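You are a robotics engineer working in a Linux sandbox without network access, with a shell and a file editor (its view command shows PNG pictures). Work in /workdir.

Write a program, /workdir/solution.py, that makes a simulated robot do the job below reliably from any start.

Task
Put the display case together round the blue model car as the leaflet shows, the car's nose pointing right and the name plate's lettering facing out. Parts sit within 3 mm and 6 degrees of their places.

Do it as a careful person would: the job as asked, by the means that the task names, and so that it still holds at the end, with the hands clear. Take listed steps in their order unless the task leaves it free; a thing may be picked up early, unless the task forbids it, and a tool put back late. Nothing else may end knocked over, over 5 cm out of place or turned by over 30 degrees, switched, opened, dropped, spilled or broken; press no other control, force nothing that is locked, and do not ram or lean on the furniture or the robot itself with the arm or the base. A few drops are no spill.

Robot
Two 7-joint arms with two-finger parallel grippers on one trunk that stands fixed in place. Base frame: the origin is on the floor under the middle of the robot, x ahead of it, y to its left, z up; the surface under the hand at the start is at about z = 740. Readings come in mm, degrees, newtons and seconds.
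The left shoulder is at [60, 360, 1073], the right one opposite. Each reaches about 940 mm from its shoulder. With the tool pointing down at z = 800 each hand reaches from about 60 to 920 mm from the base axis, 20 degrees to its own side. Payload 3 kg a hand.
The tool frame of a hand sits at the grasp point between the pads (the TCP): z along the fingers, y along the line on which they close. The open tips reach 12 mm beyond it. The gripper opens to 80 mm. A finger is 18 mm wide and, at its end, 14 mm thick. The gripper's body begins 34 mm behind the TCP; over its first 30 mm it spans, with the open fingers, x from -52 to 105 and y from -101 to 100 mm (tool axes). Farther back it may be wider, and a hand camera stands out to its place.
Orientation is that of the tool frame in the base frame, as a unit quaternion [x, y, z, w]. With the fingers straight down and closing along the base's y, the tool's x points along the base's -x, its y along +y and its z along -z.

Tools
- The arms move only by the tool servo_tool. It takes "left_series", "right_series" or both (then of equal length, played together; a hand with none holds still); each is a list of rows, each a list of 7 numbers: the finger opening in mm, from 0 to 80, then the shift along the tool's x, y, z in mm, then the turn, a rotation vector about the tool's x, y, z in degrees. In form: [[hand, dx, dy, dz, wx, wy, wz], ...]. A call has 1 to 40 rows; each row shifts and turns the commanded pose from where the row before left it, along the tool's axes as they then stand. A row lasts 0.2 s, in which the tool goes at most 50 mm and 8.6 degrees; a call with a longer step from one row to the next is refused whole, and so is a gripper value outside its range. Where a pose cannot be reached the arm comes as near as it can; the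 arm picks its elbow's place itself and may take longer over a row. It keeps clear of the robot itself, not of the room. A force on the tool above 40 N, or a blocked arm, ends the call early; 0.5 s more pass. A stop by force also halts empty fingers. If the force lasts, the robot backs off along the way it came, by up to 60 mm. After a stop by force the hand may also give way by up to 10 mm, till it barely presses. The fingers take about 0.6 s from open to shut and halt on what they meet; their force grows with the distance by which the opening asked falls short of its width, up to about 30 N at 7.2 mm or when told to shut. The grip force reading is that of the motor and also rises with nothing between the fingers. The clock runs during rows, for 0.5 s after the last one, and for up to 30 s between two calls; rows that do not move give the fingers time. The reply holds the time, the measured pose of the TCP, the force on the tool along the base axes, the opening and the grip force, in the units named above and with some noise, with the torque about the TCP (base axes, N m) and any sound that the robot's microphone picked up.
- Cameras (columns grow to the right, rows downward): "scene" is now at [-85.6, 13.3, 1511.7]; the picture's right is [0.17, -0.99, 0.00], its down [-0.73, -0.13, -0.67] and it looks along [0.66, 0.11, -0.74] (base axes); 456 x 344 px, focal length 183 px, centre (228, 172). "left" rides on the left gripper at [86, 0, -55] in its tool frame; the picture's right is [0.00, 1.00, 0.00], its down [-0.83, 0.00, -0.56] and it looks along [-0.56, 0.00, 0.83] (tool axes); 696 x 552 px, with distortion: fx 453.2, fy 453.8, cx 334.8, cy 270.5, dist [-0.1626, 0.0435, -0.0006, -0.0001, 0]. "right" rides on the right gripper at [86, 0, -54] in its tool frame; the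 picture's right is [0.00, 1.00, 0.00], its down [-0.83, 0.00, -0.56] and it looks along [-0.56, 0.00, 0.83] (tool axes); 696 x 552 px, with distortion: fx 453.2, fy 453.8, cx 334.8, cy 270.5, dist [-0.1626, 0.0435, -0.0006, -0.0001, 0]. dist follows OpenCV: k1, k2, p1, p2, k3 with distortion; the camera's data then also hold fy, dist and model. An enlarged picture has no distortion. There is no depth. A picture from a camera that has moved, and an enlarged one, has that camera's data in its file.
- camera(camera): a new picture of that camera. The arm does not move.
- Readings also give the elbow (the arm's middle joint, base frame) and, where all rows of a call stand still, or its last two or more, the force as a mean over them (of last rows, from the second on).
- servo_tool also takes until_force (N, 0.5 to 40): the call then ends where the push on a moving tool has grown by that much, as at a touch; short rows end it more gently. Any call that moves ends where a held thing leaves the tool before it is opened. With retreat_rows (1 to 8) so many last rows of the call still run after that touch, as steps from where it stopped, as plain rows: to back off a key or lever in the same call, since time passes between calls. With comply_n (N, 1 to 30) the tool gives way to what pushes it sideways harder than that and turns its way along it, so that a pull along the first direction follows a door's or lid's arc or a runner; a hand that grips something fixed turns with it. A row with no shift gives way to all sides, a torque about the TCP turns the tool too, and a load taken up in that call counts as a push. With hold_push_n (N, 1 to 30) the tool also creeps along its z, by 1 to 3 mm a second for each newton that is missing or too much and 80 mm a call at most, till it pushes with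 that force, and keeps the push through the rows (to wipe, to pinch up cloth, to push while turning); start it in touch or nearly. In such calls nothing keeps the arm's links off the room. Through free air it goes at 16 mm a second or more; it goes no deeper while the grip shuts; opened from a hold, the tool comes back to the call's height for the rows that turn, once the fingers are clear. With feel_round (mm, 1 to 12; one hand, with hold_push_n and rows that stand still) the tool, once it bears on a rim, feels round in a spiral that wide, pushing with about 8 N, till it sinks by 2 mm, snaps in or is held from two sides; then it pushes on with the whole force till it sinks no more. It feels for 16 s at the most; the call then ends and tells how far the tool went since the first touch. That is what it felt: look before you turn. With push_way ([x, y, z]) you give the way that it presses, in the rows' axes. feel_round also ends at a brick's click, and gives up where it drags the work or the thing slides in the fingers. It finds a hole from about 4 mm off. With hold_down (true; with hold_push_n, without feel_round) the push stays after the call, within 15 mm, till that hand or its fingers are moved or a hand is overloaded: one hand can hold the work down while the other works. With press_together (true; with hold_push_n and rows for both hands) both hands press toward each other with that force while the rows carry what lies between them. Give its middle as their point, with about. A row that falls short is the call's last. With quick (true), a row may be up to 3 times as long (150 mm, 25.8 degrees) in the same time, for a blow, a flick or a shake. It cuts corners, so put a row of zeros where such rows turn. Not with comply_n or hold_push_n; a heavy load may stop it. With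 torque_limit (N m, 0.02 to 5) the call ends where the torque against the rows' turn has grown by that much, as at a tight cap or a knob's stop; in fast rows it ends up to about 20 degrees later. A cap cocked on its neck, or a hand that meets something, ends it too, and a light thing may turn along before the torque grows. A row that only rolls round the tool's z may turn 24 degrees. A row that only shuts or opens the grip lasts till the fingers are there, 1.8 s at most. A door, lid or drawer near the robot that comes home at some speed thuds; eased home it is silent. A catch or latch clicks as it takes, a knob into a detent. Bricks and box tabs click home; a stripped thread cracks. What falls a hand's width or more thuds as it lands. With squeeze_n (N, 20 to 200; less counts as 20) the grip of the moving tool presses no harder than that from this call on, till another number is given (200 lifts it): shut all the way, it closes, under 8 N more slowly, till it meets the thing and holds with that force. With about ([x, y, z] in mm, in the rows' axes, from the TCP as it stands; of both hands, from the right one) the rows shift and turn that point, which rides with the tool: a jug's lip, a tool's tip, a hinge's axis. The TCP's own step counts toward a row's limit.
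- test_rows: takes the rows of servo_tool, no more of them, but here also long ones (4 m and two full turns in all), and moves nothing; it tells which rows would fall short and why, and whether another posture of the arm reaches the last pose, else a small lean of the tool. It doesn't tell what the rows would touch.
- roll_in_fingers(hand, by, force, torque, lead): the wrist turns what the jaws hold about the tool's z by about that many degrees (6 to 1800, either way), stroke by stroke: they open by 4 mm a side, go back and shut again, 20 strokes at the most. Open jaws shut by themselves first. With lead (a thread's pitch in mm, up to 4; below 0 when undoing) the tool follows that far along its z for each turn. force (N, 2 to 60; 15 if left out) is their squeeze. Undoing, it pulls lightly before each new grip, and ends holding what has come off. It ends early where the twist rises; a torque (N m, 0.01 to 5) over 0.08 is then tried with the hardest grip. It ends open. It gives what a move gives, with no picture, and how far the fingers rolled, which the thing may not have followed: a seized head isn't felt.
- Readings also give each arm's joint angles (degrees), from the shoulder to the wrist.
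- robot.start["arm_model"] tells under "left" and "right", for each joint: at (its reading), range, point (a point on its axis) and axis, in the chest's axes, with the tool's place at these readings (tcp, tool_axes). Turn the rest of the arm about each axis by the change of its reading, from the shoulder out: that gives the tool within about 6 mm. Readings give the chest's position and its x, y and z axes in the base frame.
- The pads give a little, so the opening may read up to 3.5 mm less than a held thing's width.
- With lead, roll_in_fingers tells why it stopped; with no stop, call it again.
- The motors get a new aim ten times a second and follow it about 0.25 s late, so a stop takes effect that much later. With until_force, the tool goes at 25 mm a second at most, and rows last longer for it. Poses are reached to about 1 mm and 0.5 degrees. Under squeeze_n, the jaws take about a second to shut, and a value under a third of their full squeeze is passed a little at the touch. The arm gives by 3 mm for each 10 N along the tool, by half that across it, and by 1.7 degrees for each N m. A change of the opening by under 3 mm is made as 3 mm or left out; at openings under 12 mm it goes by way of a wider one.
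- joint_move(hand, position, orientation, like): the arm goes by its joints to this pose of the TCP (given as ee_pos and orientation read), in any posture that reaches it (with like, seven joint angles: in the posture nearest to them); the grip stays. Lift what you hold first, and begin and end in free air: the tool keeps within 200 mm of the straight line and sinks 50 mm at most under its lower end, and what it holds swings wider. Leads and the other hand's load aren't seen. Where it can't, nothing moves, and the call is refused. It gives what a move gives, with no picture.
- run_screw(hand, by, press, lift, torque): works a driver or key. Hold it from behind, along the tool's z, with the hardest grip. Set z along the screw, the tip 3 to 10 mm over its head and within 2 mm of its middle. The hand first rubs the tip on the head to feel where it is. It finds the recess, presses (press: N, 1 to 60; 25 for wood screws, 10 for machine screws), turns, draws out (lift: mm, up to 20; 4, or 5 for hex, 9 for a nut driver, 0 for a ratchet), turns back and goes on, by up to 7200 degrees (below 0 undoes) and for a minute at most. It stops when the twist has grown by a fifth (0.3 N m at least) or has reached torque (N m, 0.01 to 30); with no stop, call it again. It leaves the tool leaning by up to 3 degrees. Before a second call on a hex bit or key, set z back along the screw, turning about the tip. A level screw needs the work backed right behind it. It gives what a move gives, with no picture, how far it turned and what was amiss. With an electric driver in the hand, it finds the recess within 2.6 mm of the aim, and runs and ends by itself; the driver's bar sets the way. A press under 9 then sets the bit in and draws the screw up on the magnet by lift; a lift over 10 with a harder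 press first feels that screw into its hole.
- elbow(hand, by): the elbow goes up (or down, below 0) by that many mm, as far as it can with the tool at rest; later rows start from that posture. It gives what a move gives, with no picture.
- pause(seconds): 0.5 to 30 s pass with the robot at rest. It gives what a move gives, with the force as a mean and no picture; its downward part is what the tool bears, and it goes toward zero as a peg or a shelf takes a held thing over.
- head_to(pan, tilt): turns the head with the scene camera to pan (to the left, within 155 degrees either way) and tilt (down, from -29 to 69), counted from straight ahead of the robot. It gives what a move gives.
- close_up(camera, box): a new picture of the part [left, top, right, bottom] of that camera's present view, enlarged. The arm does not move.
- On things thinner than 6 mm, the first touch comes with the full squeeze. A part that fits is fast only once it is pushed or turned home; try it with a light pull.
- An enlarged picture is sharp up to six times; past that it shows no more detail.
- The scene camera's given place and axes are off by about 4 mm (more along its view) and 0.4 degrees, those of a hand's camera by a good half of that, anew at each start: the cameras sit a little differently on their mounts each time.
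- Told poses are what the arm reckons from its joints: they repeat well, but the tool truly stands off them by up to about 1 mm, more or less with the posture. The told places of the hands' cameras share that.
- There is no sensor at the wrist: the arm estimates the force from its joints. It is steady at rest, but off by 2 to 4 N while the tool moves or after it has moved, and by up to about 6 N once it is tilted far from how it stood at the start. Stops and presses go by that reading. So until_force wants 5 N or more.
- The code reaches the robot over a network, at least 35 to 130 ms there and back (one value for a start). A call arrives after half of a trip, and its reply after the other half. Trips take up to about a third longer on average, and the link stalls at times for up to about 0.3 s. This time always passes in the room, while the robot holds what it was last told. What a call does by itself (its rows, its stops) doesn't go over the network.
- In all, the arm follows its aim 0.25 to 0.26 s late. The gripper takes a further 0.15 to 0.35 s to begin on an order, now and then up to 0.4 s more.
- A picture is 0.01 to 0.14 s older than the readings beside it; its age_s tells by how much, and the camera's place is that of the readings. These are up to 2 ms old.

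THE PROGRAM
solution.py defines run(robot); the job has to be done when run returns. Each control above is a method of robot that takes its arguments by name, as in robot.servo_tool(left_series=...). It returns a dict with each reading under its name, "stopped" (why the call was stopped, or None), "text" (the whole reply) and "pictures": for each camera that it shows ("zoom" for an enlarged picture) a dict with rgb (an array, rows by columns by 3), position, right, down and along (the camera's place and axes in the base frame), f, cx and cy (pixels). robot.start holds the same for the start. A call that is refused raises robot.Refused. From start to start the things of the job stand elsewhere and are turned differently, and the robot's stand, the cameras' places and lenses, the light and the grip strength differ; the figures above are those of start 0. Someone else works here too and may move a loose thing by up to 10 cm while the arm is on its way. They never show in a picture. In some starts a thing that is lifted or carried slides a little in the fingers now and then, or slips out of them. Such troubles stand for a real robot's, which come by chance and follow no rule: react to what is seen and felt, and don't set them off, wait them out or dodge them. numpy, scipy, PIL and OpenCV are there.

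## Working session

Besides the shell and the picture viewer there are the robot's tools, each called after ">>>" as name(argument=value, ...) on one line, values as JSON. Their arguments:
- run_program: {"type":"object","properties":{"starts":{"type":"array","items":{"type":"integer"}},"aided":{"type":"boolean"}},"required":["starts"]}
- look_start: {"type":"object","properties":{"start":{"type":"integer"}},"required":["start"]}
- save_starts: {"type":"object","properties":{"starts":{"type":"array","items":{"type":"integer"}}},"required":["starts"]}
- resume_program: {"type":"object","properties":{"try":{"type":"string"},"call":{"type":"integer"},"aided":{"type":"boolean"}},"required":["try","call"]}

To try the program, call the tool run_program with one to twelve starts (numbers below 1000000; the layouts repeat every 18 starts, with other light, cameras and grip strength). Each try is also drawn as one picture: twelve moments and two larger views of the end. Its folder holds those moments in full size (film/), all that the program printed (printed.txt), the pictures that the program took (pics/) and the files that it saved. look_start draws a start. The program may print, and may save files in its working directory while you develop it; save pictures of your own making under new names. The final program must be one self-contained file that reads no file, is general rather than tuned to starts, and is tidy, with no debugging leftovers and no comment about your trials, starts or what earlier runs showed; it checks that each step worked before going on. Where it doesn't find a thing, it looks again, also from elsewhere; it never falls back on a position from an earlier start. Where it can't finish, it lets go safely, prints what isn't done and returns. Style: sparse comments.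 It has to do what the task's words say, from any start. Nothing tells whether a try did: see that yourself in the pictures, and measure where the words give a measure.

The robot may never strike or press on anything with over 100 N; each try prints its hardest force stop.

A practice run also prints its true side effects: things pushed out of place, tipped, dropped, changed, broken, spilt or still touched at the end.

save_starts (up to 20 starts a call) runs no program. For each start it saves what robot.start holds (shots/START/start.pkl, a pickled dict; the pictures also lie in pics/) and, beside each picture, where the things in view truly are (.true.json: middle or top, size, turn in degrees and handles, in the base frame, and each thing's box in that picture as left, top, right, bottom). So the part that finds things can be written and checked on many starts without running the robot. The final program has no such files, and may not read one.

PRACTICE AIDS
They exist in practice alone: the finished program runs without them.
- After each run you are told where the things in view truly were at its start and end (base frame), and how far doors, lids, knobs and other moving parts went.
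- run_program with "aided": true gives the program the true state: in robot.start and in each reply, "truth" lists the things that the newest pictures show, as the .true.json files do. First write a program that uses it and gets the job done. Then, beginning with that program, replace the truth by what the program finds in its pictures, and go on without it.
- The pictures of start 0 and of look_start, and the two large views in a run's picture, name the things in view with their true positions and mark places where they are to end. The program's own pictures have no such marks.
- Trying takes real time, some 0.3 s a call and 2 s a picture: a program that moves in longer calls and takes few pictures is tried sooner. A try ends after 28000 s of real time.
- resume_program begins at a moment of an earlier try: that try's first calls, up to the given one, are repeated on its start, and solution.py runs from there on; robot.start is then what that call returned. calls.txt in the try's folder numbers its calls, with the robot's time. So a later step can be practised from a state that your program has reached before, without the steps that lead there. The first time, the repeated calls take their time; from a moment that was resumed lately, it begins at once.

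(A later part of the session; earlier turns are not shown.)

```bash
cd /workdir && cat src/e_cell.py src/f_find.py
```

```text
# ---------------------------------------------------------------- the work place


class Part(Thing):
    """goal and home are in the kit frame; entry is how far it sinks into its seat."""

    def __init__(self, name, shape, goal, entry, home):
        super().__init__(shape, None)
        self.name, self.goal, self.entry, self.home = name, goal, entry, home
        self.last, self.seated, self.doubts = None, False, 0

    def lose(self):
        self.last, self.pose, self.seated = self.last if self.pose is None else self.pose, None, False


class Cell:
    """What is known of the bench, and safe ways for the hands over it."""

    def __init__(self, robot):
        self.robot = robot
        self.arms = left, right = Arm(robot, "left"), Arm(robot, "right")
        left.other, right.other = right, left
        self.kit, self.plinth, self.fixed, self.parts, self.barred = None, None, [], [], []

    def lay_out(self, kit):
        self.kit, self.plinth = kit, Thing(PLINTH, kit)
        self.bench, self.holders = Thing(BENCH, kit), Thing(HOLDERS, kit)
        self.fixed = [self.bench, self.holders, Thing(STUDS, kit), Thing(ROOM, kit),
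                      Thing(LEAFLET, kit @ pose(223, 0, TABLE, pitch=26.6))]

    def floor(self, points):
        boxes = BENCH.boxes
        over = (abs(apply(inv(self.kit), points)[:, None, :2] - boxes[:, :2]) < boxes[:, 3:5]).all(2)
        return self.kit[2, 3] + np.where(over, boxes[:, 2] + boxes[:, 5], TABLE).max(1)

    def things(self, *without):
        return self.fixed + [part for part in self.parts if part.pose is not None and part not in without]

    def room(self, arm, place, width=None, without=None):
        """Least clearance of the hand, and of what it carries, at that place."""
        movers = [arm.body(place, width)] + ([arm.load.at(place @ arm.held)] if arm.load and not without else [])
        return min(mover.gap(thing) for mover in movers for thing in self.things(arm.load, without))

    def crowded(self, arm, place, gap):
        other = arm.other
        mine, theirs = (np.linspace(a.shoulder, a.wrist(m), 15)[:, :2] for a, m in ((arm, place), (other, other.pose)))
        return np.linalg.norm(mine[:, None] - theirs, axis=2).min() < gap or arm.body(place).gap(other.body()) < 35

    def allowed(self, arm, place):
        return arm.strain(place) < 0.97 and not any(
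            a is arm and np.all(np.array(apart(place, m)) < (25, 6)) for a, m in self.barred)

    def go(self, arm, *targets, **options):
        """Moves and tells whether the hand touched something on the way."""
        stopped = arm.move(*targets, **options)
        if arm.load and (stopped and "left the tool" in stopped or arm.width < arm.hold_width - 6 or arm.width < 1):
            part, arm.load = arm.load, None
            part.lose()
            raise Trouble(f"the {part.name} slipped from the fingers")
        if stopped and "until_force" not in options:
            raise Trouble(f"the {arm.name} arm was stopped: {stopped}")
        return bool(stopped)

    def route(self, arm, target):
        """The lowest way to the target that keeps clear of everything."""
        width = None if arm.load else max(arm.width, arm.grip)

        def clear(a, b, need):
            return all(self.room(arm, m, width) > need for m in arm.line(a, b, 20, 10))

        start = arm.aim
        if clear(start, target, 20):
            return [target]
        for z in max(start[2, 3], target[2, 3]) + np.arange(0, 300, 20):
            up, over = at_height(start, z), at_height(target, z)
            if self.room(arm, up, width) > 20 and clear(up, over, 20):
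                if clear(start, up, min(2, self.room(arm, start, width) - 1)) and clear(over, target, 0):
                    return [m for m, before in ((up, start), (over, up), (target, over)) if max(apart(m, before)) > 0.3]
        self.barred.append((arm, target))
        raise Trouble(f"no clear way for the {arm.name} hand")

    def travel(self, arm, target):
        arm.correct(inv(arm.offset))
        legs = chain([arm.aim] + self.route(arm, target))
        if not arm.other.load and apart(arm.other.aim, self.parking(arm.other))[0] > 20 and any(self.crowded(arm, m, 300) for a, b in legs for m in arm.line(a, b, 50, 30)):
            self.park(arm.other)
        self.follow(arm, legs)
        if np.any(np.array(apart(arm.pose, target)) > (6, 3)):
            self.barred.append((arm, target))
            raise Trouble(f"the {arm.name} arm fell short")

    def follow(self, arm, legs):
        """Near the side wall the right arm goes in stages and keeps its elbow in."""
        wall = self.kit[1, 3] + WALL
        if arm.side > 0 or wall < -640:
            self.go(arm, *(b for _, b in legs))
            return
        for a, b in legs:
            for stage in arm.line(a, b, 260, 70):
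                if arm.elbow[1] < wall + 175 and arm.joints[2] < 10 and self.room(arm, arm.aim) > 19:
                    arm.swing_elbow(30 - arm.joints[2])
                self.go(arm, stage)

    def parking(self, arm):
        return tool(430, self.kit[1, 3] + 20 + 410 * arm.side, self.kit[2, 3] + 250)

    def park(self, arm):
        self.follow(arm, chain([arm.aim] + self.route(arm, self.parking(arm))))

    def look(self, arm):
        view = View(arm.call("camera", camera=arm.name)["pictures"][arm.name], arm.mount)
        view.pose, view.white = arm.offset @ view.pose, arm.white
        view.hands, view.blockers = [a.body() for a in self.arms], [self.plinth, self.holders] + self.parts
        keep(self, arm, view)  #D
        return view

    def anchored(self, arm):
        """A look that also sets the arm's reckoning right by the plinth and its posts."""
        view = self.look(arm)
        marks = [self.plinth] + [part for part in self.parts if part.seated and part.shape is POST]
        pivot = pose(*view.ground([view.centre], self.kit[2, 3])[0])
        near, rests = inv(view.pose) @ pivot, [inv(pivot) @ mark.pose for mark in marks]
        fit = Fit([(view, mark) for mark in marks], lambda x: [near @ twist(x) @ rest for rest in rests],
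                  (1.8, 1.8, 1.5, 0.25, 0.25, 0.4), 15)
        view.doubt = np.full(3, 2.0)
        log("anchor", arm.name, fit.count, fit.match, fit.x, fit.spread[:3])  #D
        if fit.count > 25 and fit.match > 0.4:
            view.doubt = fit.spread[:3] + 0.2
            shift = pivot @ inv(twist(fit.x)) @ inv(pivot)
            view.pose = shift @ view.pose
            arm.correct(shift)
        return view

    def visit(self, points, distance, arms=None, unlike=()):
        """Takes a hand to where it sees the points well, from another side than the given views."""
        middle, options = points.mean(0), []
        _, sizes, axes = np.linalg.svd((points - middle)[:, :2], full_matrices=False)
        for arm, yaw, lean, far in itertools.product(arms or self.arms, range(0, 360, 30), (0, 20), (1, 1.35)):
            place = pose(*middle, yaw, -lean) @ tool(86 - 0.56 * far * distance, 0, 0.83 * far * distance - 55)
            if not self.allowed(arm, place) or arm.other.load and self.crowded(arm, place, 240):
                continue
            eye = copy.copy(arm.eye)
            eye.pose, eye.blockers = place @ arm.camera, [self.plinth] + [p for p in self.parts if p.shape is CAR]
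            eye.blockers = [thing for thing in eye.blockers if thing.pose is not None and apart(thing.pose, pose(*middle))[0] > 40]
            eye.hands = [arm.body(place)] + [arm.other.body()] * bool(arm.other.load)
            way = unit(eye.pose[:2, 2])
            score = (eye.shows(points).mean() - 0.4 * (far - 1) - lean / 400 + 0.4 * (1 - sizes[1] / sizes[0]) * abs(way @ axes[1])
                     - 0.3 * sum(max(0, way @ unit(view.pose[:2, 2])) ** 2 for view in unlike)
                     - max(0, arm.strain(place) - 0.8) - apart(arm.aim, place)[0] / 3000
                     - abs(arm.split(place)[6] - arm.split(arm.aim)[6]) / 1500)
            options.append((score, arm, place))
        for _, arm, place in sorted(options, key=lambda option: -option[0]):
            if self.room(arm, place) > 30 and (not arm.other.load or arm.reaches(self.route(arm, place))):
                self.travel(arm, place)
                return arm
        raise Trouble("no place to look from")


# ---------------------------------------------------------------- finding things


class Scout(Cell):
    def survey(self):
        """Finds the kit from afar, then sets up both hand cameras on it."""
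        reply = self.robot.start
        table = 740
        for pan, tilt in ((0, 50), (30, 45), (-30, 45), (0, 35), (None, None)):
            score, kit = find_board(View(reply["pictures"]["scene"]), table)
            if score > 0.4:
                break
            if pan is None:
                raise Trouble("the project board was not found")
            self.robot.head_to(pan=pan, tilt=tilt)
            reply = self.robot.camera(camera="scene")
        self.lay_out(kit)
        for arm in self.arms:
            self.set_up(arm)
        for arm in self.arms:
            self.measure_plinth(arm)

    def set_up(self, arm):
        """Finds how the camera sits on the hand from the fingers that it sees."""
        arm.mount, arm.white = np.eye(4), np.ones(3, np.float32)
        arm.eye = View(self.robot.start["pictures"][arm.name])
        arm.camera = inv(arm.pose) @ arm.eye.told

    def measure_plinth(self, arm):
        arm.grip = 80.0
        self.travel(arm, self.kit @ tool(-45, 60 * arm.side, 175, -20 * arm.side))
        for place in (self.kit @ tool(-60, 0, 220), self.kit @ tool(-40, 40 * arm.side, 150, -45 * arm.side), None):
            view = self.look(arm)
            pads = Thing(PADS, arm.pose)
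            bare = copy.copy(view)
            bare.hands = bare.blockers = []
            first = copy.copy(arm.eye)
            first.pose = view.told
            fingers = Fit([(first, pads), (bare, pads)], lambda x: [inv(twist(x)) @ inv(view.told) @ arm.pose] * 2,
                          (2, 2, 4, 0.1, 0.1, 0.15))
            view.pose = view.told @ twist(fingers.x)
            fit = locate(self.plinth, [view], (12, 10, 3, 0.1, 0.1, 2), starts=80)
            log("plinth", arm.name, fingers.matches, fingers.x, fit.match, fit.x)  #D
            if fingers.match > 0.45 and fit.match > 0.45:
                break
            if place is None:
                raise Trouble("the plinth was not found")
            self.travel(arm, place)
        arm.mount = twist(fingers.x)
        arm.camera = inv(arm.pose) @ view.pose
        felt = apply(fit.pose, grid(np.linspace(-5, 25, 6), np.linspace(-90, 90, 30), (0,)))
        colour = np.median(view.sample(view.pixels(felt)[None])[0], 0)
        arm.white = colour / colour[1]
        share = 1 if arm is self.arms[0] else 0.5
        self.lay_out(self.kit @ pose(*fit.x[:3] * share, fit.x[5] * share))

    def laid_flat(self, part, place, view):
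        """The ways in which the part can lie level on the bench so that it shows at about that place."""
        for rest in part.shape.rests:
            up = place[:3, :3] @ rest[2, :3]
            up = up if up[2] > 0 or len(part.shape.turns) == 1 and part.shape is not PLATE else -up
            ups = [up] + ([place[:3, :3] @ pose(yaw=90)[:3, :3] @ rest[2, :3]] if part.shape is POST else [])
            for up in ups:
                up = up if up[2] > 0 or part.shape in (CAR, LID) else -up
                tilt = np.degrees(np.arccos(np.clip(up[2], -1, 1)))
                if tilt < (90 if part.shape is PLATE else 46):
                    level = twist(np.r_[0, 0, 0, unit(np.cross(up, (0, 0, 1))) * tilt]) @ place
                    level[:3, 3] = 0
                    z = self.floor(place[None, :3, 3])[0] - part.at(level).heights()[0]
                    yield shifted(level, view.ground(view.pixels(place[None, :3, 3]), z)[0])

    def recognise(self, part, views, guesses=()):
        """The pose that fits the views best and is possible at all, or None."""
        search = Search(views[-1], part.shape)
        best = (0.0, None)
        for guess in list(guesses) + search.candidates(self.floor):
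            free = locate(part.at(guess), views, (4, 4, 4, 3, 3, 3), starts=10)
            fits = [(free, 0.0)] + [(locate(part.at(flat), views, (3, 3, 0.8, 0.1, 0.1, 3), pose(*flat[:3, 3]), 10), 0.06)
                                    for flat in self.laid_flat(part, free.pose, views[-1])]
            for fit, bonus in fits:
                paint = search.painted(fit.pose[None])[0]
                gaps = [part.at(fit.pose).gap(thing) for thing in self.things(part) if thing is not self.holders]
                score = fit.match + 0.3 * paint + bonus
                if fit.count > 25 and fit.matches[-1] > 0.4 and paint > 0.2 and -6 < min(gaps) < 8 and score > best[0]:
                    best = (score, fit.pose)
                    note = (fit.matches, paint, bonus, min(gaps))  #D
        log("recognise", part.name, *((note, untwist(inv(self.kit) @ best[1])) if best[0] else ()))  #D
        return best[1] if best[0] > 0.6 else None

    def find(self, part):
        """Looks where the part was last, then over the whole bench; a second look confirms it."""
        last = apply(inv(self.kit), part.last[:3, 3]) if part.last is not None else part.home[:3, 3]
        tiles = sorted(grid((-110, 70), np.arange(-500, 501, 200), (0,)), key=lambda p: np.linalg.norm(p - last))
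        earlier = []
        for i, (x, y, _) in enumerate([last, last] + tiles + tiles):
            area = apply(self.kit, grid(x + np.linspace(-110, 110, 5), y + np.linspace(-110, 110, 5), (BOARD,)))
            try:
                views = [self.anchored(self.visit(area, 340, unlike=earlier[-1:] if i == 1 or i > 13 else ()))]
            except Trouble:
                continue
            earlier += views
            place = self.recognise(part, views)
            if place is None:
                continue
            for _ in range(3):
                arm = self.visit(part.at(place).points(), max(190, 2 * part.shape.radius), unlike=views)
                views.append(self.anchored(arm))
                place = self.recognise(part, views[-2:], [place])
                if place is None:
                    break
                if part.shape is PLATE:
                    ways = [place @ turn for turn in LONG_PANE.turns]
                    evidence = np.array([plate_evidence(views[1:], way) for way in ways])
                    place = ways[evidence.argmax()]
                    log("evidence", evidence)  #D
                    if np.diff(np.sort(evidence))[-1] < 1:
                        continue
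                part.pose = place
                return
        raise Failure(f"the {part.name} was not found")
```

```bash
cd /workdir && cat src/g_build.py src/z_dev.py
```

```text
# ---------------------------------------------------------------- handling

Hold = collections.namedtuple("Hold", "cost arm grip place")


class Builder(Scout):
    def effort(self, arm, part, place, grip):
        """How awkward it is for the arm to have this grip on the part at that place."""
        at = place @ grip.pose
        way = [at, at @ pose(z=-25), at @ pose(z=-55), raised(at, part.entry + 15)]
        if at[2, 2] > 0.05 or not all(self.allowed(arm, m) for m in way):
            return np.inf
        room = np.inf
        for m in way:
            room = min(room, self.room(arm, m, grip.opening, part))
            if room < 0.5:
                return np.inf
        return 12 * max(0, max(map(arm.strain, way)) - 0.85) + 4 / (room + 1) + abs(arm.split(at)[6] - arm.azimuth(at)) / 400

    def site(self, part, place):
        """For an arm and the number of a grip, the easiest hold on the part at that place."""
        @functools.lru_cache(None)
        def hold(arm, number):
            grip = part.shape.grips[number]
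            return min((Hold(self.effort(arm, part, place @ turn, grip), arm, grip, place @ turn)
                        for turn in part.shape.turns), key=lambda h: h.cost)
        return hold

    def link(self, part, start, end):
        """The cheapest hold at the start that also serves at the end, or None."""
        best, least = None, np.inf
        for (number, grip), arm in itertools.product(enumerate(part.shape.grips), self.arms):
            if grip.cost < least and grip.cost + start(arm, number).cost < least:
                cost = grip.cost + start(arm, number).cost + end(arm, number).cost
                if cost < least:
                    best, least = start(arm, number), cost
        return best

    def spots(self, part):
        """Free places on the bench for setting the part down, the near and well turned first."""
        goal, found = self.kit @ part.goal, []
        places = grid((-160, -60, 0, 60), np.arange(-480, 481, 40), (0,))
        for rest in part.shape.rests if part.shape is PLATE else part.shape.rests[:1]:
            for (x, y, _), yaw in itertools.product(places, range(0, 360, 30)):
                place = self.kit @ pose(x, y, 0, yaw) @ rest
                turn = min(np.degrees(np.arccos(np.clip((np.trace((place @ t)[:3, :3].T @ goal[:3, :3]) - 1) / 2, -1, 1)))
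                           for t in part.shape.turns[:4])
                found.append((np.linalg.norm(place[:2, 3] - part.pose[:2, 3]) + 2 * turn, place))
        for _, place in sorted(found, key=lambda pair: pair[0]):
            rim = apply(place, part.shape.corners)
            rim += 8 * unit((rim - place[:3, 3]) * (1, 1, 0))
            floor = self.floor(rim)
            place = raised(place, floor[0] - part.at(place).heights()[0])
            lifted = part.at(raised(place, 3))
            if (np.ptp(floor) == 0 and floor[0] < self.kit[2, 3] and apply(inv(self.kit), rim)[:, 0].min() > -205
                    and self.plinth.gap(lifted) > 25 and all(lifted.gap(t) > 18 for t in self.things(part, self.bench)[1:])):
                yield place

    def plan(self, part, goal, onward):
        """A hold on the part and where to take it: the goal, else a spot from which it can go on."""
        start = self.site(part, part.pose)
        hold = goal is not None and self.link(part, start, self.site(part, goal))
        if hold:
            return hold, None
        for spot in itertools.islice(self.spots(part), 400):
            hold = self.link(part, start, self.site(part, spot))
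            if hold and onward(spot):
                return hold, spot
        raise Failure(f"no way to take hold of the {part.name}")

    def pick(self, part, hold):
        arm, grip = hold.arm, hold.grip
        part.pose, arm.grip = hold.place, 80.0
        self.travel(arm, part.pose @ grip.pose @ pose(z=-60))
        views = []
        tilt = 0.3 if abs(part.pose[2, :3]).max() > 0.9999 else 1.5
        play = 1.5 if part.gap(self.holders) < -2 else 3
        for back, sigma in ((24, (play, play, 1.5, tilt, tilt, play / 2)), (0, (1, 1, 1, tilt, tilt, 1))):
            views.append(self.look(arm) if views else self.anchored(arm))
            fit = locate(part, views, sigma, pose(*part.pose[:3, 3]), slack=0.3)
            log("pick", part.name, arm.name, fit.count, fit.matches, fit.x[:6])  #D
            if fit.matches[-1] < 0.42 or np.any(np.array(apart(fit.pose, hold.place)) > (8, 7)):
                part.lose()
                self.go(arm, raised(arm.aim, 40))
                raise Trouble(f"the {part.name} is not where it was")
            part.pose, arm.grip = fit.pose, grip.opening if not back else min(80, grip.opening + 14)
            target = part.pose @ grip.pose @ pose(z=-back)
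            if back:
                self.go(arm, target, step=15)
        near = target @ pose(z=-20)
        if self.go(arm, near, near, near, target, step=4, until_force=8):
            if apart(arm.pose, target)[0] > 4:
                self.go(arm, arm.aim @ pose(z=-50), step=15)
                for other in self.parts:
                    if other is part or other.shape in (CAR, LID, PLATE) and not other.seated:
                        other.lose()
                raise Trouble(f"the fingers met something at the {part.name}")
            self.go(arm, raised(arm.pose, 0.7))
        arm.jaws(0)
        log("grip", arm.width, untwist(inv(target) @ arm.pose))  #D
        if abs(arm.width + 0.7 - grip.width) > (1.6 if grip.width < 6 else 4.5):
            self.let_go(arm, grip.opening)
            part.lose()
            raise Trouble(f"the grip on the {part.name} failed")
        arm.load, arm.held, arm.hold, arm.hold_width = part, inv(grip.pose), grip, arm.width
        part.seated = False
        self.go(arm, raised(arm.aim, 30 + part.entry * (self.misfit(part) < 8)), step=10)

    def let_go(self, arm, opening):
        arm.load = None
        arm.jaws(opening)
        self.go(arm, arm.aim @ pose(z=-50), step=15)

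    def misfit(self, part):
        """How far the part is from its place, in mm; two degrees count as one mm."""
        goal = self.kit @ part.goal
        return min(np.max(np.array(apart(part.pose @ turn, goal)) / (1, 2)) for turn in part.shape.turns)

    def inspect(self, arm, helper):
        """Measures how the part sits in the fingers."""
        part = arm.load
        views = [self.anchored(a) for a in (arm, helper) if a]
        part.pose = arm.pose @ arm.held

        def vary(x):
            place = arm.pose @ twist(x[:6]) @ arm.held
            return [inv(view.pose) @ shifted(place, x[6:] * (view is not views[0])) for view in views]

        sway = 0.3 if arm.hold.width < 6 else 1.0
        steady, slid = (Fit([(view, part) for view in views], vary, np.r_[s, 0.4, s, sway, s, sway, views[0].doubt], n)
                        for s, n in ((0.8, 10), (5, 60)))
        fit = slid if slid.match > steady.match + (0.01 if part.doubts else 0.04) else steady
        log("inspect", part.name, fit.count, steady.matches, steady.x[:6], "SLID" if fit is slid else "", slid.match - steady.match, slid.x[[0, 2, 4]])  #D
        if fit.match < 0.3:
            return False
        arm.correct(pose(*fit.x[6:]))
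        arm.held = twist(fit.x[:6]) @ arm.held
        part.pose = arm.pose @ arm.held
        return True

    def put(self, arm, spot):
        """Sets the held part into its place, or down on the spot."""
        part = arm.load
        place, entry = (self.kit @ part.goal, part.entry) if spot is None else (spot, 4)
        grip = arm.hold._replace(pose=inv(arm.held))
        cost, place = min(((self.effort(arm, part, place @ turn, grip), place @ turn) for turn in part.shape.turns),
                          key=lambda pair: pair[0])
        if cost == np.inf:
            raise Failure(f"the {part.name} cannot be set down as it is held")
        self.travel(arm, raised(place, entry + 14) @ inv(arm.held))
        helper = None
        if spot is None and (part.doubts or part.shape is not POST):
            helper = self.visit(part.points(), max(230, 2.4 * part.shape.radius), [arm.other])
        for _ in range(3):
            before = arm.held
            self.inspect(arm, helper)
            self.go(arm, raised(place, entry + 5) @ inv(arm.held), step=5, turn=3, until_force=10)
            if np.all(np.array(apart(before, arm.held)) < (2.5, 2.5)):
                break
        for _ in range(3):
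            off = apply(part.pose, part.shape.corners) - apply(raised(place, entry + 5), part.shape.corners)
            log("hover", np.abs(off).max(0))  #D
            if abs(off[:, :2]).max() < 0.7:
                break
            self.go(arm, raised(place, entry + 5) @ inv(arm.held))
        touched = self.go(arm, raised(place, -7) @ inv(arm.held), step=3, until_force=8)
        short = part.pose[2, 3] - place[2, 3]
        log("down", touched, short, untwist(inv(place) @ part.pose), arm.force)  #D
        if short > 3 + 3 * (spot is not None) or not touched:
            part.doubts += 1
            self.go(arm, raised(arm.aim, entry + 14 - short), step=8)
            raise Trouble(f"the {part.name} did not go home")
        self.let_go(arm, grip.opening)
        arm.jaws(80)
        fit = locate(part.at(place), [self.anchored(arm)], (2, 2, 1.5, 1.5, 1.5, 1.5), pose(*place[:3, 3]))
        part.pose = fit.pose
        log("check", fit.count, fit.match, fit.x, self.misfit(part))  #D
        if fit.match < 0.42:
            part.lose()
        elif self.misfit(part) < 2.2:
            part.pose, part.seated = place, True

    def install(self, part):
        goal, spot = self.kit @ part.goal, None
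        for _ in range(24):
            try:
                arm = next((arm for arm in self.arms if arm.load is part), None)
                if part.pose is None:
                    self.find(part)
                    part.seated = self.misfit(part) < 2.5
                elif arm:
                    self.put(arm, spot)
                else:
                    hold, spot = self.plan(part, goal, lambda spot: self.link(part, self.site(part, spot), self.site(part, goal)))
                    log("plan", part.name, hold.arm.name, hold.cost, hold.grip.cost, hold.arm.split(hold.place @ hold.grip.pose), spot is not None and untwist(inv(self.kit) @ spot))  #D
                    self.pick(part, hold)
                if part.seated:
                    return
            except Trouble as trouble:
                print(trouble)
        raise Failure(f"the {part.name} could not be put in its place")

    def lay_ready(self, plate):
        """Moves the name plate to where a hand will still get at it beside the finished case."""
        def onward(place):
            finished = copy.copy(self)
            finished.parts = [part.at(self.kit @ part.goal) for part in self.parts if part is not plate]
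            return finished.link(plate, finished.site(plate, place), finished.site(plate, self.kit @ plate.goal))

        spot = None
        for _ in range(12):
            try:
                arm = next((arm for arm in self.arms if arm.load is plate), None)
                if plate.pose is None:
                    self.find(plate)
                elif arm:
                    self.put(arm, spot)
                elif onward(plate.pose):
                    return
                else:
                    hold, spot = self.plan(plate, None, onward)
                    log("plan", plate.name, hold.arm.name, hold.cost, hold.grip.cost, hold.arm.split(hold.place @ hold.grip.pose), spot is not None and untwist(inv(self.kit) @ spot))  #D
                    self.pick(plate, hold)
            except Trouble as trouble:
                print(trouble)


def kit_parts():
    """The parts in the order of the leaflet."""
    posts = [Part("corner post", POST, pose(x, y, 25.5), 18, pose(158, home, 21.5))
             for x, y, home in ((64, 110, 90), (-44, 110, 40), (64, -110, -60), (-44, -110, -10))]
    car = Part("car", CAR, pose(10, -0.6, 24, -90), 7, pose(40, -340))
    long_panes = [Part("long pane", LONG_PANE, pose(x, 0, 34, 90), 69, pose(33, y, 12)) for x, y in ((64, -175), (-44, -215))]
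    short_panes = [Part("short pane", SHORT_PANE, pose(10, y, 34), 69, pose(145, home, 12)) for y, home in ((-110, 145), (110, 185))]
    lid = Part("lid", LID, pose(10, 0, 77.5, 90), 9, pose(30, 330))
    plate = Part("name plate", PLATE, pose(-68, 0, 9, -90), 8, pose(-30, 190))
    return posts + [car] + long_panes + short_panes + [lid, plate]


def run(robot):
    cell = Builder(robot)
    cell.parts = kit_parts()
    try:
        cell.survey()
        for part in cell.parts:
            if part.shape in (POST, LONG_PANE, SHORT_PANE):
                part.pose = cell.kit @ part.home
        for part in cell.parts:
            if part.pose is None:
                cell.find(part)
        cell.lay_ready(cell.parts[-1])
        for part in cell.parts:
            cell.install(part)
        for arm in cell.arms:
            cell.park(arm)
    except (Trouble, Failure) as reason:
        print("Stopped:", reason)
        print("Not done:", ", ".join(part.name for part in cell.parts if not part.seated))


import pickle, time
np.set_printoptions(precision=2, suppress=True, linewidth=250)
_dev = {"n": 0, "t": 0, "truth": None}


def log(*a):
    def f(v):
        if isinstance(v, (float, np.floating)): return "%.2f" % v
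        if isinstance(v, tuple): return "(" + " ".join(map(f, v)) + ")"
        return " ".join(str(v).split())
    with open("log.txt", "a") as o: o.write("%4.0f #%d " % (_dev["t"], _dev["n"]) + " ".join(map(f, a)) + "\n")


def keep(cell, arm, view):
    _dev["n"] += 1
    d = dict(_dev["pic"], arm=arm.name, mount=arm.mount, offset=arm.offset, white=arm.white, kit=cell.kit, truth=_dev["truth"],
             arms={a.name: (a.pose, a.width) for a in cell.arms}, held=arm.held, load=arm.load and cell.parts.index(arm.load),
             parts=[(p.pose, p.seated) for p in cell.parts])
    d["rgb"] = cv2.imencode(".png", np.asarray(d["rgb"]))[1]
    pickle.dump(d, open("v%03d.pkl" % _dev["n"], "wb"))


_call = Arm.call


def _logged(self, control, **arguments):
    r = _call(self, control, **arguments)
    _dev["t"] = r.get("time", _dev["t"])
    if control == "camera": _dev["pic"], _dev["truth"] = r["pictures"][self.name], r.get("truth")
    extra = [l[:200] for l in r["text"].split("\n") if control != "camera" and not l.startswith(("left_", "right_", "time", "chest", "head", "left joints", "right joints", "stopped", "stops so far", "hardest press"))]
    if extra or r.get("stopped") and "as much as was asked" not in r.get("stopped") or control == "joint_move":
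        log("!!", control, self.name, r.get("stopped"), extra, self.pose[:3, 3], self.joints)
    if self.side < 0: _dev["elbow"] = min(_dev.get("elbow", 0), self.elbow[1])
    return r


Arm.call = _logged
_print = print


def print(*a):
    log("PRINT", *a)
    if not str(a[0]).startswith("#D"): _print(*a)


_run = run


def run(robot):
    try:
        _run(robot)
    except Exception:
        import traceback
        open("log.txt", "a").write(traceback.format_exc()[-1200:])
        _print("CRASH")
    finally:
        log("END elbow", _dev.get("elbow"), "cpu", time.process_time())
        r = robot.camera(camera="scene")
        pickle.dump(dict(r["pictures"]["scene"], truth=r.get("truth")), open("end.pkl", "wb"))
```

```bash
cd /workdir && cat src/c_vision.py src/d_search.py; cat lib.py ev.py; ls runs | tail -12
```

```text
# ---------------------------------------------------------------- vision


class View:
    def __init__(self, picture, mount=np.eye(4)):
        self.rgb = cv2.GaussianBlur(np.asarray(picture["rgb"], np.float32), (0, 0), 0.6)
        u, _, vt = np.linalg.svd(np.array([picture["right"], picture["down"], picture["along"]], float).T)
        self.told = np.eye(4)
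        self.told[:3, :3], self.told[:3, 3] = u @ vt, picture["position"]
        self.pose = self.told @ mount
        self.size = np.array(self.rgb.shape[1::-1])
        self.focal = np.array([picture["f"], picture.get("fy") or picture["f"]], float)
        self.centre = np.array([picture["cx"], picture["cy"]], float) - 0.5
        self.dist = np.array(picture["dist"] if picture.get("dist") is not None else np.zeros(5), float)
        self.hands, self.blockers, self.white = [], [], np.ones(3, np.float32)

    def project(self, local):
        """Pixels of points given in the camera's frame."""
        x, y = np.moveaxis(local[..., :2] / np.maximum(local[..., 2:], 1e-3), -1, 0)
        k1, k2, p1, p2, k3 = self.dist
        r2 = np.minimum(x * x + y * y, 2.0)
        g = 1 + r2 * (k1 + r2 * (k2 + r2 * k3))
        bent = [x * g + 2 * p1 * x * y + p2 * (r2 + 2 * x * x), y * g + p1 * (r2 + 2 * y * y) + 2 * p2 * x * y]
        return np.stack(bent, -1) * self.focal + self.centre

    def pixels(self, points):
        return self.project(apply(inv(self.pose), points))

    def rays(self, pixels):
        flat = (np.asarray(pixels, float) - self.centre) / self.focal
        flat = cv2.undistortPoints(flat.reshape(-1, 1, 2), np.eye(3), self.dist).reshape(-1, 2)
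        return unit(np.c_[flat, np.ones(len(flat))]) @ self.pose[:3, :3].T

    def ground(self, pixels, z):
        rays = self.rays(pixels)
        return self.pose[:3, 3] + rays * (z - self.pose[2, 3]) / rays[:, 2:]

    def inside(self, pixels, border=4):
        return ((pixels > border) & (pixels < self.size - 1 - border)).all(-1)

    def shows(self, points, own=None):
        """Which points are in plain sight; own is the thing that they belong to, where it is now."""
        seen = self.inside(self.pixels(points))
        others = [thing for thing in self.blockers if not own or thing.original is not own.original]
        for thing in self.hands + others + [own] * bool(own):
            if thing.pose is not None:
                boxes = thing.shape.core if thing is own else thing.shape.cover
                seen &= thing.pierced(self.pose[:3, 3], points - self.pose[:3, 3], boxes) > 1
        return seen

    def sample(self, pixels, image=None):
        image = self.rgb if image is None else image
        flat = pixels.reshape(-1, pixels.shape[-2], 2).astype(np.float32)
        values = cv2.remap(image, flat, None, cv2.INTER_LINEAR, borderMode=cv2.BORDER_REPLICATE)
        return values.reshape(pixels.shape[:-1] + image.shape[2:])

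    def crossings(self, pixels, normals, reach, most=5):
        """Offsets and weights of the clearest edges that cross each normal within reach."""
        steps = np.arange(-reach - 2, reach + 2.1, 0.5)
        sideways = normals[:, ::-1] * (1, -1)
        strip = np.array([self.sample((pixels + k * sideways)[:, None] + steps[:, None] * normals[:, None])
                          for k in (-2, -1, 0, 1, 2)])
        line = strip.mean(0)
        slope = np.linalg.norm(line[:, 2:] - line[:, :-2], axis=2)
        skew = np.linalg.norm(strip[3:].sum(0) - strip[:2].sum(0), axis=2)[:, 1:-1] / 6
        level = np.linalg.norm(line[:, 1:-1], axis=2) + 40
        a, b, c = slope[:, :-2], slope[:, 1:-1], slope[:, 2:]
        contrast = (np.maximum(slope - 2 * skew, 0) / level)[:, 1:-1]
        weight = np.where((b > a) & (b >= c), contrast ** 2 / (contrast ** 2 + 0.03 ** 2), 0)
        offset = steps[2:-2] + 0.25 * np.clip((a - c) / np.minimum(a - 2 * b + c, -1e-6), -1, 1)
        best = np.argsort(-weight, 1)[:, :most]
        return np.take_along_axis(offset, best, 1), np.take_along_axis(weight, best, 1)


class Fit:
    """Moves model edges onto picture edges.

    sights are (view, thing) pairs. vary(x) gives for each the pose of the thing in the camera's
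    frame; x starts from zero and is expected within about sigma.
    """

    def __init__(self, sights, vary, sigma, starts=40):
        self.sights, self.vary, self.sigma = sights, vary, np.asarray(sigma, float)
        self.u = np.zeros(len(self.sigma))
        self.match, self.count, self.spread, self.matches = 0.0, 0, self.sigma, np.zeros(len(sights))
        for n in (starts, 1, 1):
            self.step(n)
        self.x = self.u * self.sigma

    def step(self, starts):
        nudges = np.vstack([np.zeros(len(self.u)), np.eye(len(self.u)) * 0.01])
        poses = [self.vary((self.u + d) * self.sigma) for d in nudges]
        slopes, offsets, weights, owners = [], [], [], []
        for i, (view, thing) in enumerate(self.sights):
            placed = thing.at(view.pose @ poses[0][i])
            edges = thing.shape.edges
            edges = edges[view.shows(apply(placed.pose, edges[:, :3]), placed)]
            if len(edges) < 3:
                continue
            uv = np.array([view.project(apply(p[i], edges[:, :3])) for p in poses])
            normals = unit(view.project(apply(poses[0][i], edges[:, :3] + edges[:, 3:])) - uv[0])[:, ::-1] * (1, -1)
            slope = ((uv[1:] - uv[0]) * normals).sum(2).T / 0.01
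            reach = np.clip(2.5 * np.median(np.linalg.norm(slope, axis=1)), 5, 40) if starts > 1 else 4
            offset, weight = view.crossings(uv[0], normals, round(reach), 8 if starts > 1 else 3)
            slopes.append(slope), offsets.append(offset), weights.append(weight)
            owners += [i] * len(slope)
        if not slopes:
            return
        slope, offset, weight = map(np.vstack, (slopes, offsets, weights))
        rng = np.random.default_rng(0)
        d = np.vstack([np.zeros(len(self.u)), 1.2 * rng.standard_normal((40 * starts - 40, len(self.u)))])
        coarse = np.clip(0.25 * np.median(np.linalg.norm(slope, axis=1)), 1.5, 4) if starts > 1 else 1.0
        if starts > 1:
            some = rng.permutation(len(slope))[:120]
            miss = offset[some] - (d @ slope[some].T)[..., None]
            score = (weight[some] / (1 + (miss / coarse) ** 2)).max(2).mean(1) - 0.004 * (d ** 2).sum(1)
            d = d[np.r_[0, np.argsort(-score)[:starts]]]
        for width in np.geomspace(coarse, 0.8, 10 if starts > 1 else 5):
            miss = offset - (d @ slope.T)[..., None]
            near = weight * np.exp(-0.5 * (miss / width) ** 2)
            share = near / (near.sum(2, keepdims=True) + 0.2) / (2 * width) ** 2
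            normal = (share.sum(2)[:, None] * slope.T) @ slope + np.eye(len(self.u))
            pull = (share * miss).sum(2) @ slope - self.u - d
            d = d + np.linalg.solve(normal, pull[..., None])[..., 0]
        match = near.max(2).mean(1)
        best = np.argmax(match - 0.004 * ((self.u + d) ** 2).sum(1))
        self.u, self.match, self.count = self.u + d[best], match[best], len(slope)
        self.matches = (np.bincount(owners, near[best].max(1), len(self.sights))
                        / np.maximum(np.bincount(owners, minlength=len(self.sights)), 1))
        self.spread = np.sqrt(np.diag(np.linalg.inv(normal[best]))) * self.sigma


def locate(thing, views, sigma, pivot=None, starts=20, slack=1.2):
    """The thing's pose refined in the views.

    sigma holds shifts and turns in the pivot's frame; earlier views may be off from the last by slack.
    """
    pivot = thing.pose if pivot is None else pivot
    rest = inv(pivot) @ thing.pose
    before = [inv(view.pose) @ pivot for view in views]

    def vary(x):
        place = twist(x) @ rest
        return [shifted(m @ place, off) for m, off in zip(before, np.r_[x[6:], 0, 0, 0].reshape(-1, 3))]

    fit = Fit([(view, thing) for view in views], vary, np.r_[sigma, [slack] * (3 * len(views) - 3)], starts)
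    fit.pose = pivot @ twist(fit.x) @ rest
    return fit


# ---------------------------------------------------------------- search


def find_board(view, table):
    """Kit frame and score from the green board with the plinth on it, seen from afar."""
    red, green, blue = np.moveaxis(view.rgb + 10, 2, 0)
    tint = np.clip((np.log(green / np.sqrt(red * blue)) - 0.15) / 0.15, -1, 1) * (green > red)
    tint = np.where(green > red, tint, -1).astype(np.float32)
    cells = grid(np.arange(0, 1300, 5), np.arange(-1000, 1000, 5), (0,)).reshape(260, 400, 3)
    x, y = np.meshgrid(np.arange(-260, 261, 5), np.arange(-430, 431, 5), indexing="ij")
    best = (-1.0, None)
    maps = []
    for z in (BOARD, 0):
        pixels = view.pixels(cells + (0, 0, table - TABLE + z))
        maps.append((view.sample(pixels, tint) * view.inside(pixels)).astype(np.float32))
    for yaw in range(-30, 31, 2):
        local = apply(pose(yaw=-yaw), np.stack([x, y, 0 * x], -1))
        out = (abs(local - BOARD_BOX[:3]) - BOARD_BOX[3:])[..., :2].max(-1)
        off = (abs(local[..., :2]) - (80, 126)).max(-1)
        board = 1.0 * ((out < 0) & (off > 25)) - 2.0 * ((out > 0) & (out < 30))
        plinth = -3.0 * (off < 0)
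        score = sum(cv2.matchTemplate(m, t.astype(np.float32), cv2.TM_CCORR) for m, t in zip(maps, (board, plinth)))
        i, j = np.unravel_index(score.argmax(), score.shape)
        value = score[i, j] / (abs(board).sum() + abs(plinth).sum())
        if value > best[0]:
            best = (value, pose(5.0 * i + 260, 5.0 * j - 570, table - TABLE, yaw))
    return best


def tints(view):
    """How much each pixel looks like each paint."""
    rgb = np.log(view.rgb / view.white + 8)
    red, blue = rgb[..., 0] - rgb[..., 1], rgb[..., 2] - rgb[..., 1]
    around = cv2.medianBlur(np.clip(rgb[..., 2] * 45, 0, 255).astype(np.uint8), 21) / 45

    def ramp(value, start, end):
        return np.clip((value - start) / (end - start), 0, 1).astype(np.float32)

    return {"blue": ramp(blue - red / 2, 0.3, 0.5),
            "gold": ramp(blue, -0.5, -0.75) * ramp(red, -0.35, -0.25),
            "cyan": ramp(rgb[..., 2] - around, 0.05, 0.2) * ramp(blue, -0.14, -0.06) * ramp(red, 0.06, 0),
            "grey": ramp(red, -0.28, -0.18) * ramp(red - blue, 0.28, 0.18) * ramp(blue, 0.25, 0.15)}


class Search:
    """Finds a thing of unknown pose by its edges and paint in one view."""

    def __init__(self, view, shape):
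        self.view, self.shape, self.rng = view, shape, np.random.default_rng(0)
        image = np.log(view.rgb + 30)
        dx, dy = (cv2.Sobel(image, cv2.CV_32F, *d, ksize=3) for d in ((1, 0), (0, 1)))
        self.edges = cv2.Canny(*((1000 * d).astype(np.int16) for d in (dx, dy)), 130, 300, L2gradient=True) > 0
        twice = [cv2.GaussianBlur(v.sum(2), (0, 0), 1.2) for v in (2 * dx * dy, dx * dx - dy * dy)]
        self.angle = np.arctan2(*twice) / 2 + np.pi / 2
        self.distance = np.array([cv2.distanceTransform(
            (~self.edges | (abs(np.sin(self.angle - k * np.pi / 12)) > 0.24)).astype(np.uint8), cv2.DIST_L2, 3)
            for k in range(12)])
        self.tints = tints(view)
        w, h = view.size
        rays = view.rays(grid(np.arange(4, w + 4, 8), np.arange(4, h + 4, 8), (0,))[:, :2])
        hidden = np.zeros(len(rays), bool)
        for thing in view.hands:
            hidden |= np.isfinite(thing.pierced(view.pose[:3, 3], rays, thing.shape.core))
        self.open = ~hidden.reshape(-1, len(range(4, h + 4, 8))).T.repeat(8, 0).repeat(8, 1)[:h, :w]

    def lookup(self, poses, points):
        pixels = self.view.project(points @ poses[:, :3, :3].transpose(0, 2, 1) + poses[:, None, :3, 3])
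        u, v = np.moveaxis(np.clip(pixels + 0.5, 0, self.view.size - 1).astype(int), -1, 0)
        return pixels, v, u, self.view.inside(pixels) & self.open[v, u]

    def painted(self, poses):
        """Share of the paint that shows where the poses want it."""
        shares = []
        for name, points in self.shape.paint.items():
            _, v, u, seen = self.lookup(inv(self.view.pose) @ poses, points)
            shares.append((self.tints[name][v, u] * seen).sum(1) / np.maximum(seen.sum(1), len(points) / 2))
        return np.mean(shares, 0)

    def score(self, poses, edges, blur):
        local = inv(self.view.pose) @ poses
        pixels, v, u, seen = self.lookup(local, edges[:, :3])
        run = self.lookup(local, edges[:, :3] + edges[:, 3:])[0] - pixels
        way = np.round(np.arctan2(run[..., 1], run[..., 0]) * 12 / np.pi).astype(int) % 12
        near = 1 / (1 + (self.distance[way, v, u] / blur) ** 2)
        return np.where(seen, near, 0.25).mean(1) + 0.5 * self.painted(poses)

    def seeds(self, rest, edges, floor, count):
        """Poses that lay a level edge of the resting shape along an edge in the picture."""
        name = list(self.shape.paint)[-1]
        v, u = np.nonzero(self.edges & self.open & (cv2.blur(self.tints[name], (7, 7)) > 0.12))
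        level = edges[abs(edges[:, 3:] @ rest[2, :3]) < 0.3]
        if len(u) < 10:
            return np.zeros((0, 4, 4))
        i = self.rng.integers(len(u), size=count)
        pixels, angle = np.c_[u[i], v[i]], self.angle[v[i], u[i]]
        picked = level[self.rng.integers(len(level), size=count)]
        point, way = picked[:, :3] @ rest[:3, :3].T, picked[:, 3:] @ rest[:3, :3].T
        height = point[:, 2:] - apply(rest, self.shape.corners)[:, 2].min()
        z = floor(self.view.ground(pixels, floor(self.view.pose[None, :3, 3]) + height))[:, None] + height
        at = self.view.ground(pixels, z)
        run = self.view.ground(pixels + np.c_[np.cos(angle), np.sin(angle)], z) - at
        yaw = np.arctan2(run[:, 1], run[:, 0]) - np.arctan2(way[:, 1], way[:, 0]) + np.pi * (np.arange(count) % 2)
        turn = Rotation.from_rotvec(np.outer(yaw, (0, 0, 1))).as_matrix()
        poses = np.tile(np.eye(4), (count, 1, 1))
        poses[:, :3, :3], poses[:, :3, 3] = turn @ rest[:3, :3], at - (turn @ point[..., None])[..., 0]
        return poses

    def shaken(self, poses, size):
        out, n = poses.copy(), len(poses)
        size = size * self.rng.random((n, 1))
        turn = self.rng.standard_normal((n, 3)) * size * 1.5 / self.shape.radius
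        out[:, :3, :3] = Rotation.from_rotvec(turn).as_matrix() @ poses[:, :3, :3]
        out[:, :3, 3] += size * (self.rng.standard_normal((n, 3)) * (1, 1, 0)
                                 + self.rng.standard_normal((n, 1)) * unit(poses[:, :3, 3] - self.view.pose[:3, 3]))
        return out

    def candidates(self, floor, count=12000):
        found = []
        for rest in self.shape.rests:
            points = apply(rest, self.shape.edges[:, :3])
            edges = self.shape.edges[Thing(self.shape, rest).pierced(
                points + (0, 0, 300), np.tile((0.0, 0.0, -300.0), (len(points), 1)), self.shape.core) > 1]
            edges = edges[self.rng.permutation(len(edges))[:70]]
            poses = self.seeds(rest, edges, floor, count)
            if not len(poses):
                continue
            poses = poses[np.argsort(-self.score(poses, edges[:35], 5))[:150]]
            for keep, size, blur in zip((150, 100, 60, 40, 30, 20, 20, 20), np.geomspace(10, 2, 8), np.geomspace(5, 2, 8)):
                tries = self.shaken(poses.repeat(1200 // len(poses), 0), size).reshape(len(poses), -1, 4, 4)
                tries[:, 0] = poses
                scores = self.score(tries.reshape(-1, 4, 4), edges, blur).reshape(len(poses), -1)
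                order = np.argsort(-scores.max(1))[:keep]
                poses, best = tries[order, scores.argmax(1)[order]], scores.max(1)[order]
            found += zip(best, poses)
        distinct = []
        for _, place in sorted(found, key=lambda pair: -pair[0]):
            if all(np.any(np.array(apart(place @ turn, other)) > (10, 15)) for other in distinct for turn in self.shape.turns):
                distinct.append(place)
        return distinct[:6]


def plate_evidence(views, place):
    """Above zero where the views bear out lettering on the plate's front and holes in its foot."""
    def brightness(view, normal, points):
        points, normal = apply(place, points), place[:3, :3] @ normal
        if unit(view.pose[:3, 3] - points.mean(0)) @ normal > 0.35 and view.shows(points, own).mean() > 0.9:
            return np.log(view.sample(view.pixels(points)[None])[0, :, :2].mean(1) + 15)

    own = Thing(PLATE, place)
    own.original = next((thing for thing in views[0].blockers if thing.shape is PLATE), own)
    total = 0.0
    for side in (-1, 1):
        letters, holes = [], []
        for view in views:
            face = brightness(view, (0, side, 0), grid(np.arange(-22, 22), (6.1 * side,), (-2, 0, 2)))
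            if face is not None:
                letters.append(abs(np.diff(face.reshape(-1, 3).mean(1))).mean())
            face = brightness(view, (0, 0, side), grid(np.r_[-33:-18, 19:34], (-1, 0, 1), (9.1 * side,)))
            if face is not None:
                ends = face.reshape(2, 15, 3).mean(2)
                holes.append((ends[:, [0, 1, -2, -1]].mean(1) - ends[:, 4:11].min(1)).min())
        for values, limit in ((letters, 0.07), (holes, 0.18)):
            total -= side * np.clip(max(values) / limit - 1, -1, 1) if values else 0
    return total
import glob,pickle,sys,time,os
for _f in sorted(glob.glob('/workdir/src/[a-y]_*.py')): exec(compile(open(_f).read(),_f,'exec'))
np.set_printoptions(precision=2,suppress=True,linewidth=200)
def ld(f): return pickle.load(open(glob.glob(f)[0],'rb'))
def truth(p,name): return [t for t in p['truth'] if name in t['name']]
def draw(view,things,sc=2,crop=None,col=(0,0,255),gain=1.4,im=None):
    if im is None:
        im=cv2.resize((255*(np.clip(view.rgb,0,255)/255)**(1/gain)).astype(np.uint8)[...,::-1],None,fx=sc,fy=sc,interpolation=cv2.INTER_CUBIC)
    for t in things:
        e=t.shape.edges; P=apply(t.pose,e[:,:3]); s=view.shows(P,t); uv=(view.pixels(P[s])+.5)*sc-.5
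        for u,v in uv: cv2.circle(im,(int(round(u*16)),int(round(v*16))),12,col,-1,cv2.LINE_AA,4)
    if crop is not None: im=im[int(crop[1]*sc):int(crop[3]*sc),int(crop[0]*sc):int(crop[2]*sc)]
    return im
def save(name,ims,cols=2,flip=True):
    h=max(i.shape[0] for i in ims); w=max(i.shape[1] for i in ims)
    ims=[np.pad(i[::-1,::-1] if flip else i,((0,h-i.shape[0]),(0,w-i.shape[1]),(0,0))) for i in ims]
    while len(ims)%cols: ims.append(np.zeros_like(ims[0]))
    cv2.imwrite(name,np.vstack([np.hstack(ims[i:i+cols]) for i in range(0,len(ims),cols)]))
def hand_of(p): return Thing(hand_shape(round(p['width'])),p['tool'])
def mount_of(p):
    v=View(p); rel=inv(v.told)@p['tool']
    f=Fit([(v,Thing(PADS,p['tool']))],lambda x:[inv(twist(x))@rel],[2,2,4,.1,.1,.15]); return twist(f.x),f
def view_of(p,m):
    v=View(p,m); v.hands=[Thing(hand_shape(round(w)),T) for T,w in p['arms'].values()] if 'arms' in p else []; return v
def log(*a): print(*a)
class _R: pass
def replay(run,n):
    """cell, arm, view as they were at picture n of a dev run"""
    d=pickle.load(open(glob.glob(f'/workdir/runs/{run}*/v{n:03d}.pkl')[0],'rb')); d['rgb']=cv2.imdecode(d['rgb'],1)
    r=_R(); r.start=pickle.load(open('/workdir/shots/0/start.pkl','rb')); c=Builder(r); c.parts=kit_parts(); c.lay_out(d['kit'])
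    for p,(m,s) in zip(c.parts,d['parts']): p.pose,p.seated=m,s
    for a in c.arms:
        a.pose,a.width=d['arms'][a.name]; a.aim=a.pose; a.grip=a.width
        if a.name==d['arm']: arm=a
    arm.mount,arm.offset,arm.white,arm.held=d['mount'],d['offset'],d['white'],d['held']
    arm.load=None if d['load'] is None else c.parts[d['load']]
    arm.call=lambda *a,**k:{'pictures':{arm.name:d}}
    c.d=d
    return c,arm
def keep(*a): pass
def label(im,t,flip=True):
    im=np.ascontiguousarray(im[::-1,::-1]); cv2.putText(im,t,(4,18),0,.6,(0,0,255),2); return im
import sys,glob,re,pickle,numpy as np
# ev.py run : short digest of each start's log
for d in sorted(glob.glob(f'/workdir/runs/{sys.argv[1]}_*'),key=lambda s:int(s.split('start')[1])):
    L=open(d+'/log.txt').read().split('\n'); print('==',d.split('/')[-1],[l for l in L if 'END' in l])
    for l in L:
        nums=[float(x) for x in re.findall(r'-?\d+\.\d*',l)]
        w=l.split()
        if len(w)<3: continue
        k=w[2]; bad=k in('PRINT',) or (k=='!!' and 'joint_move' not in l) or not w[1].startswith('#') or 'SLID' in l
        if k=='down': bad=abs(nums[0])>2.5 or max(map(abs,nums[1:3]))>1.5
        if k=='grip': bad=max(map(abs,nums[1:4]))>1.5
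        if k=='check': bad=nums[0]<.55 or 1.6<nums[-1]<20
        if k=='anchor': bad=int(w[4])>60 and (nums[0]<.42 or max(map(abs,nums[1:4]))>3.2)
        if k=='recognise': bad=not nums
        if bad: print('  ',l[:int(sys.argv[2]) if len(sys.argv)>2 else 150])
013_start1
014_start1
015_start0
016_start0
017_start0
018_start0
019_start14
019_start16
019_start2
019_start4
019_start7
019_start9
```

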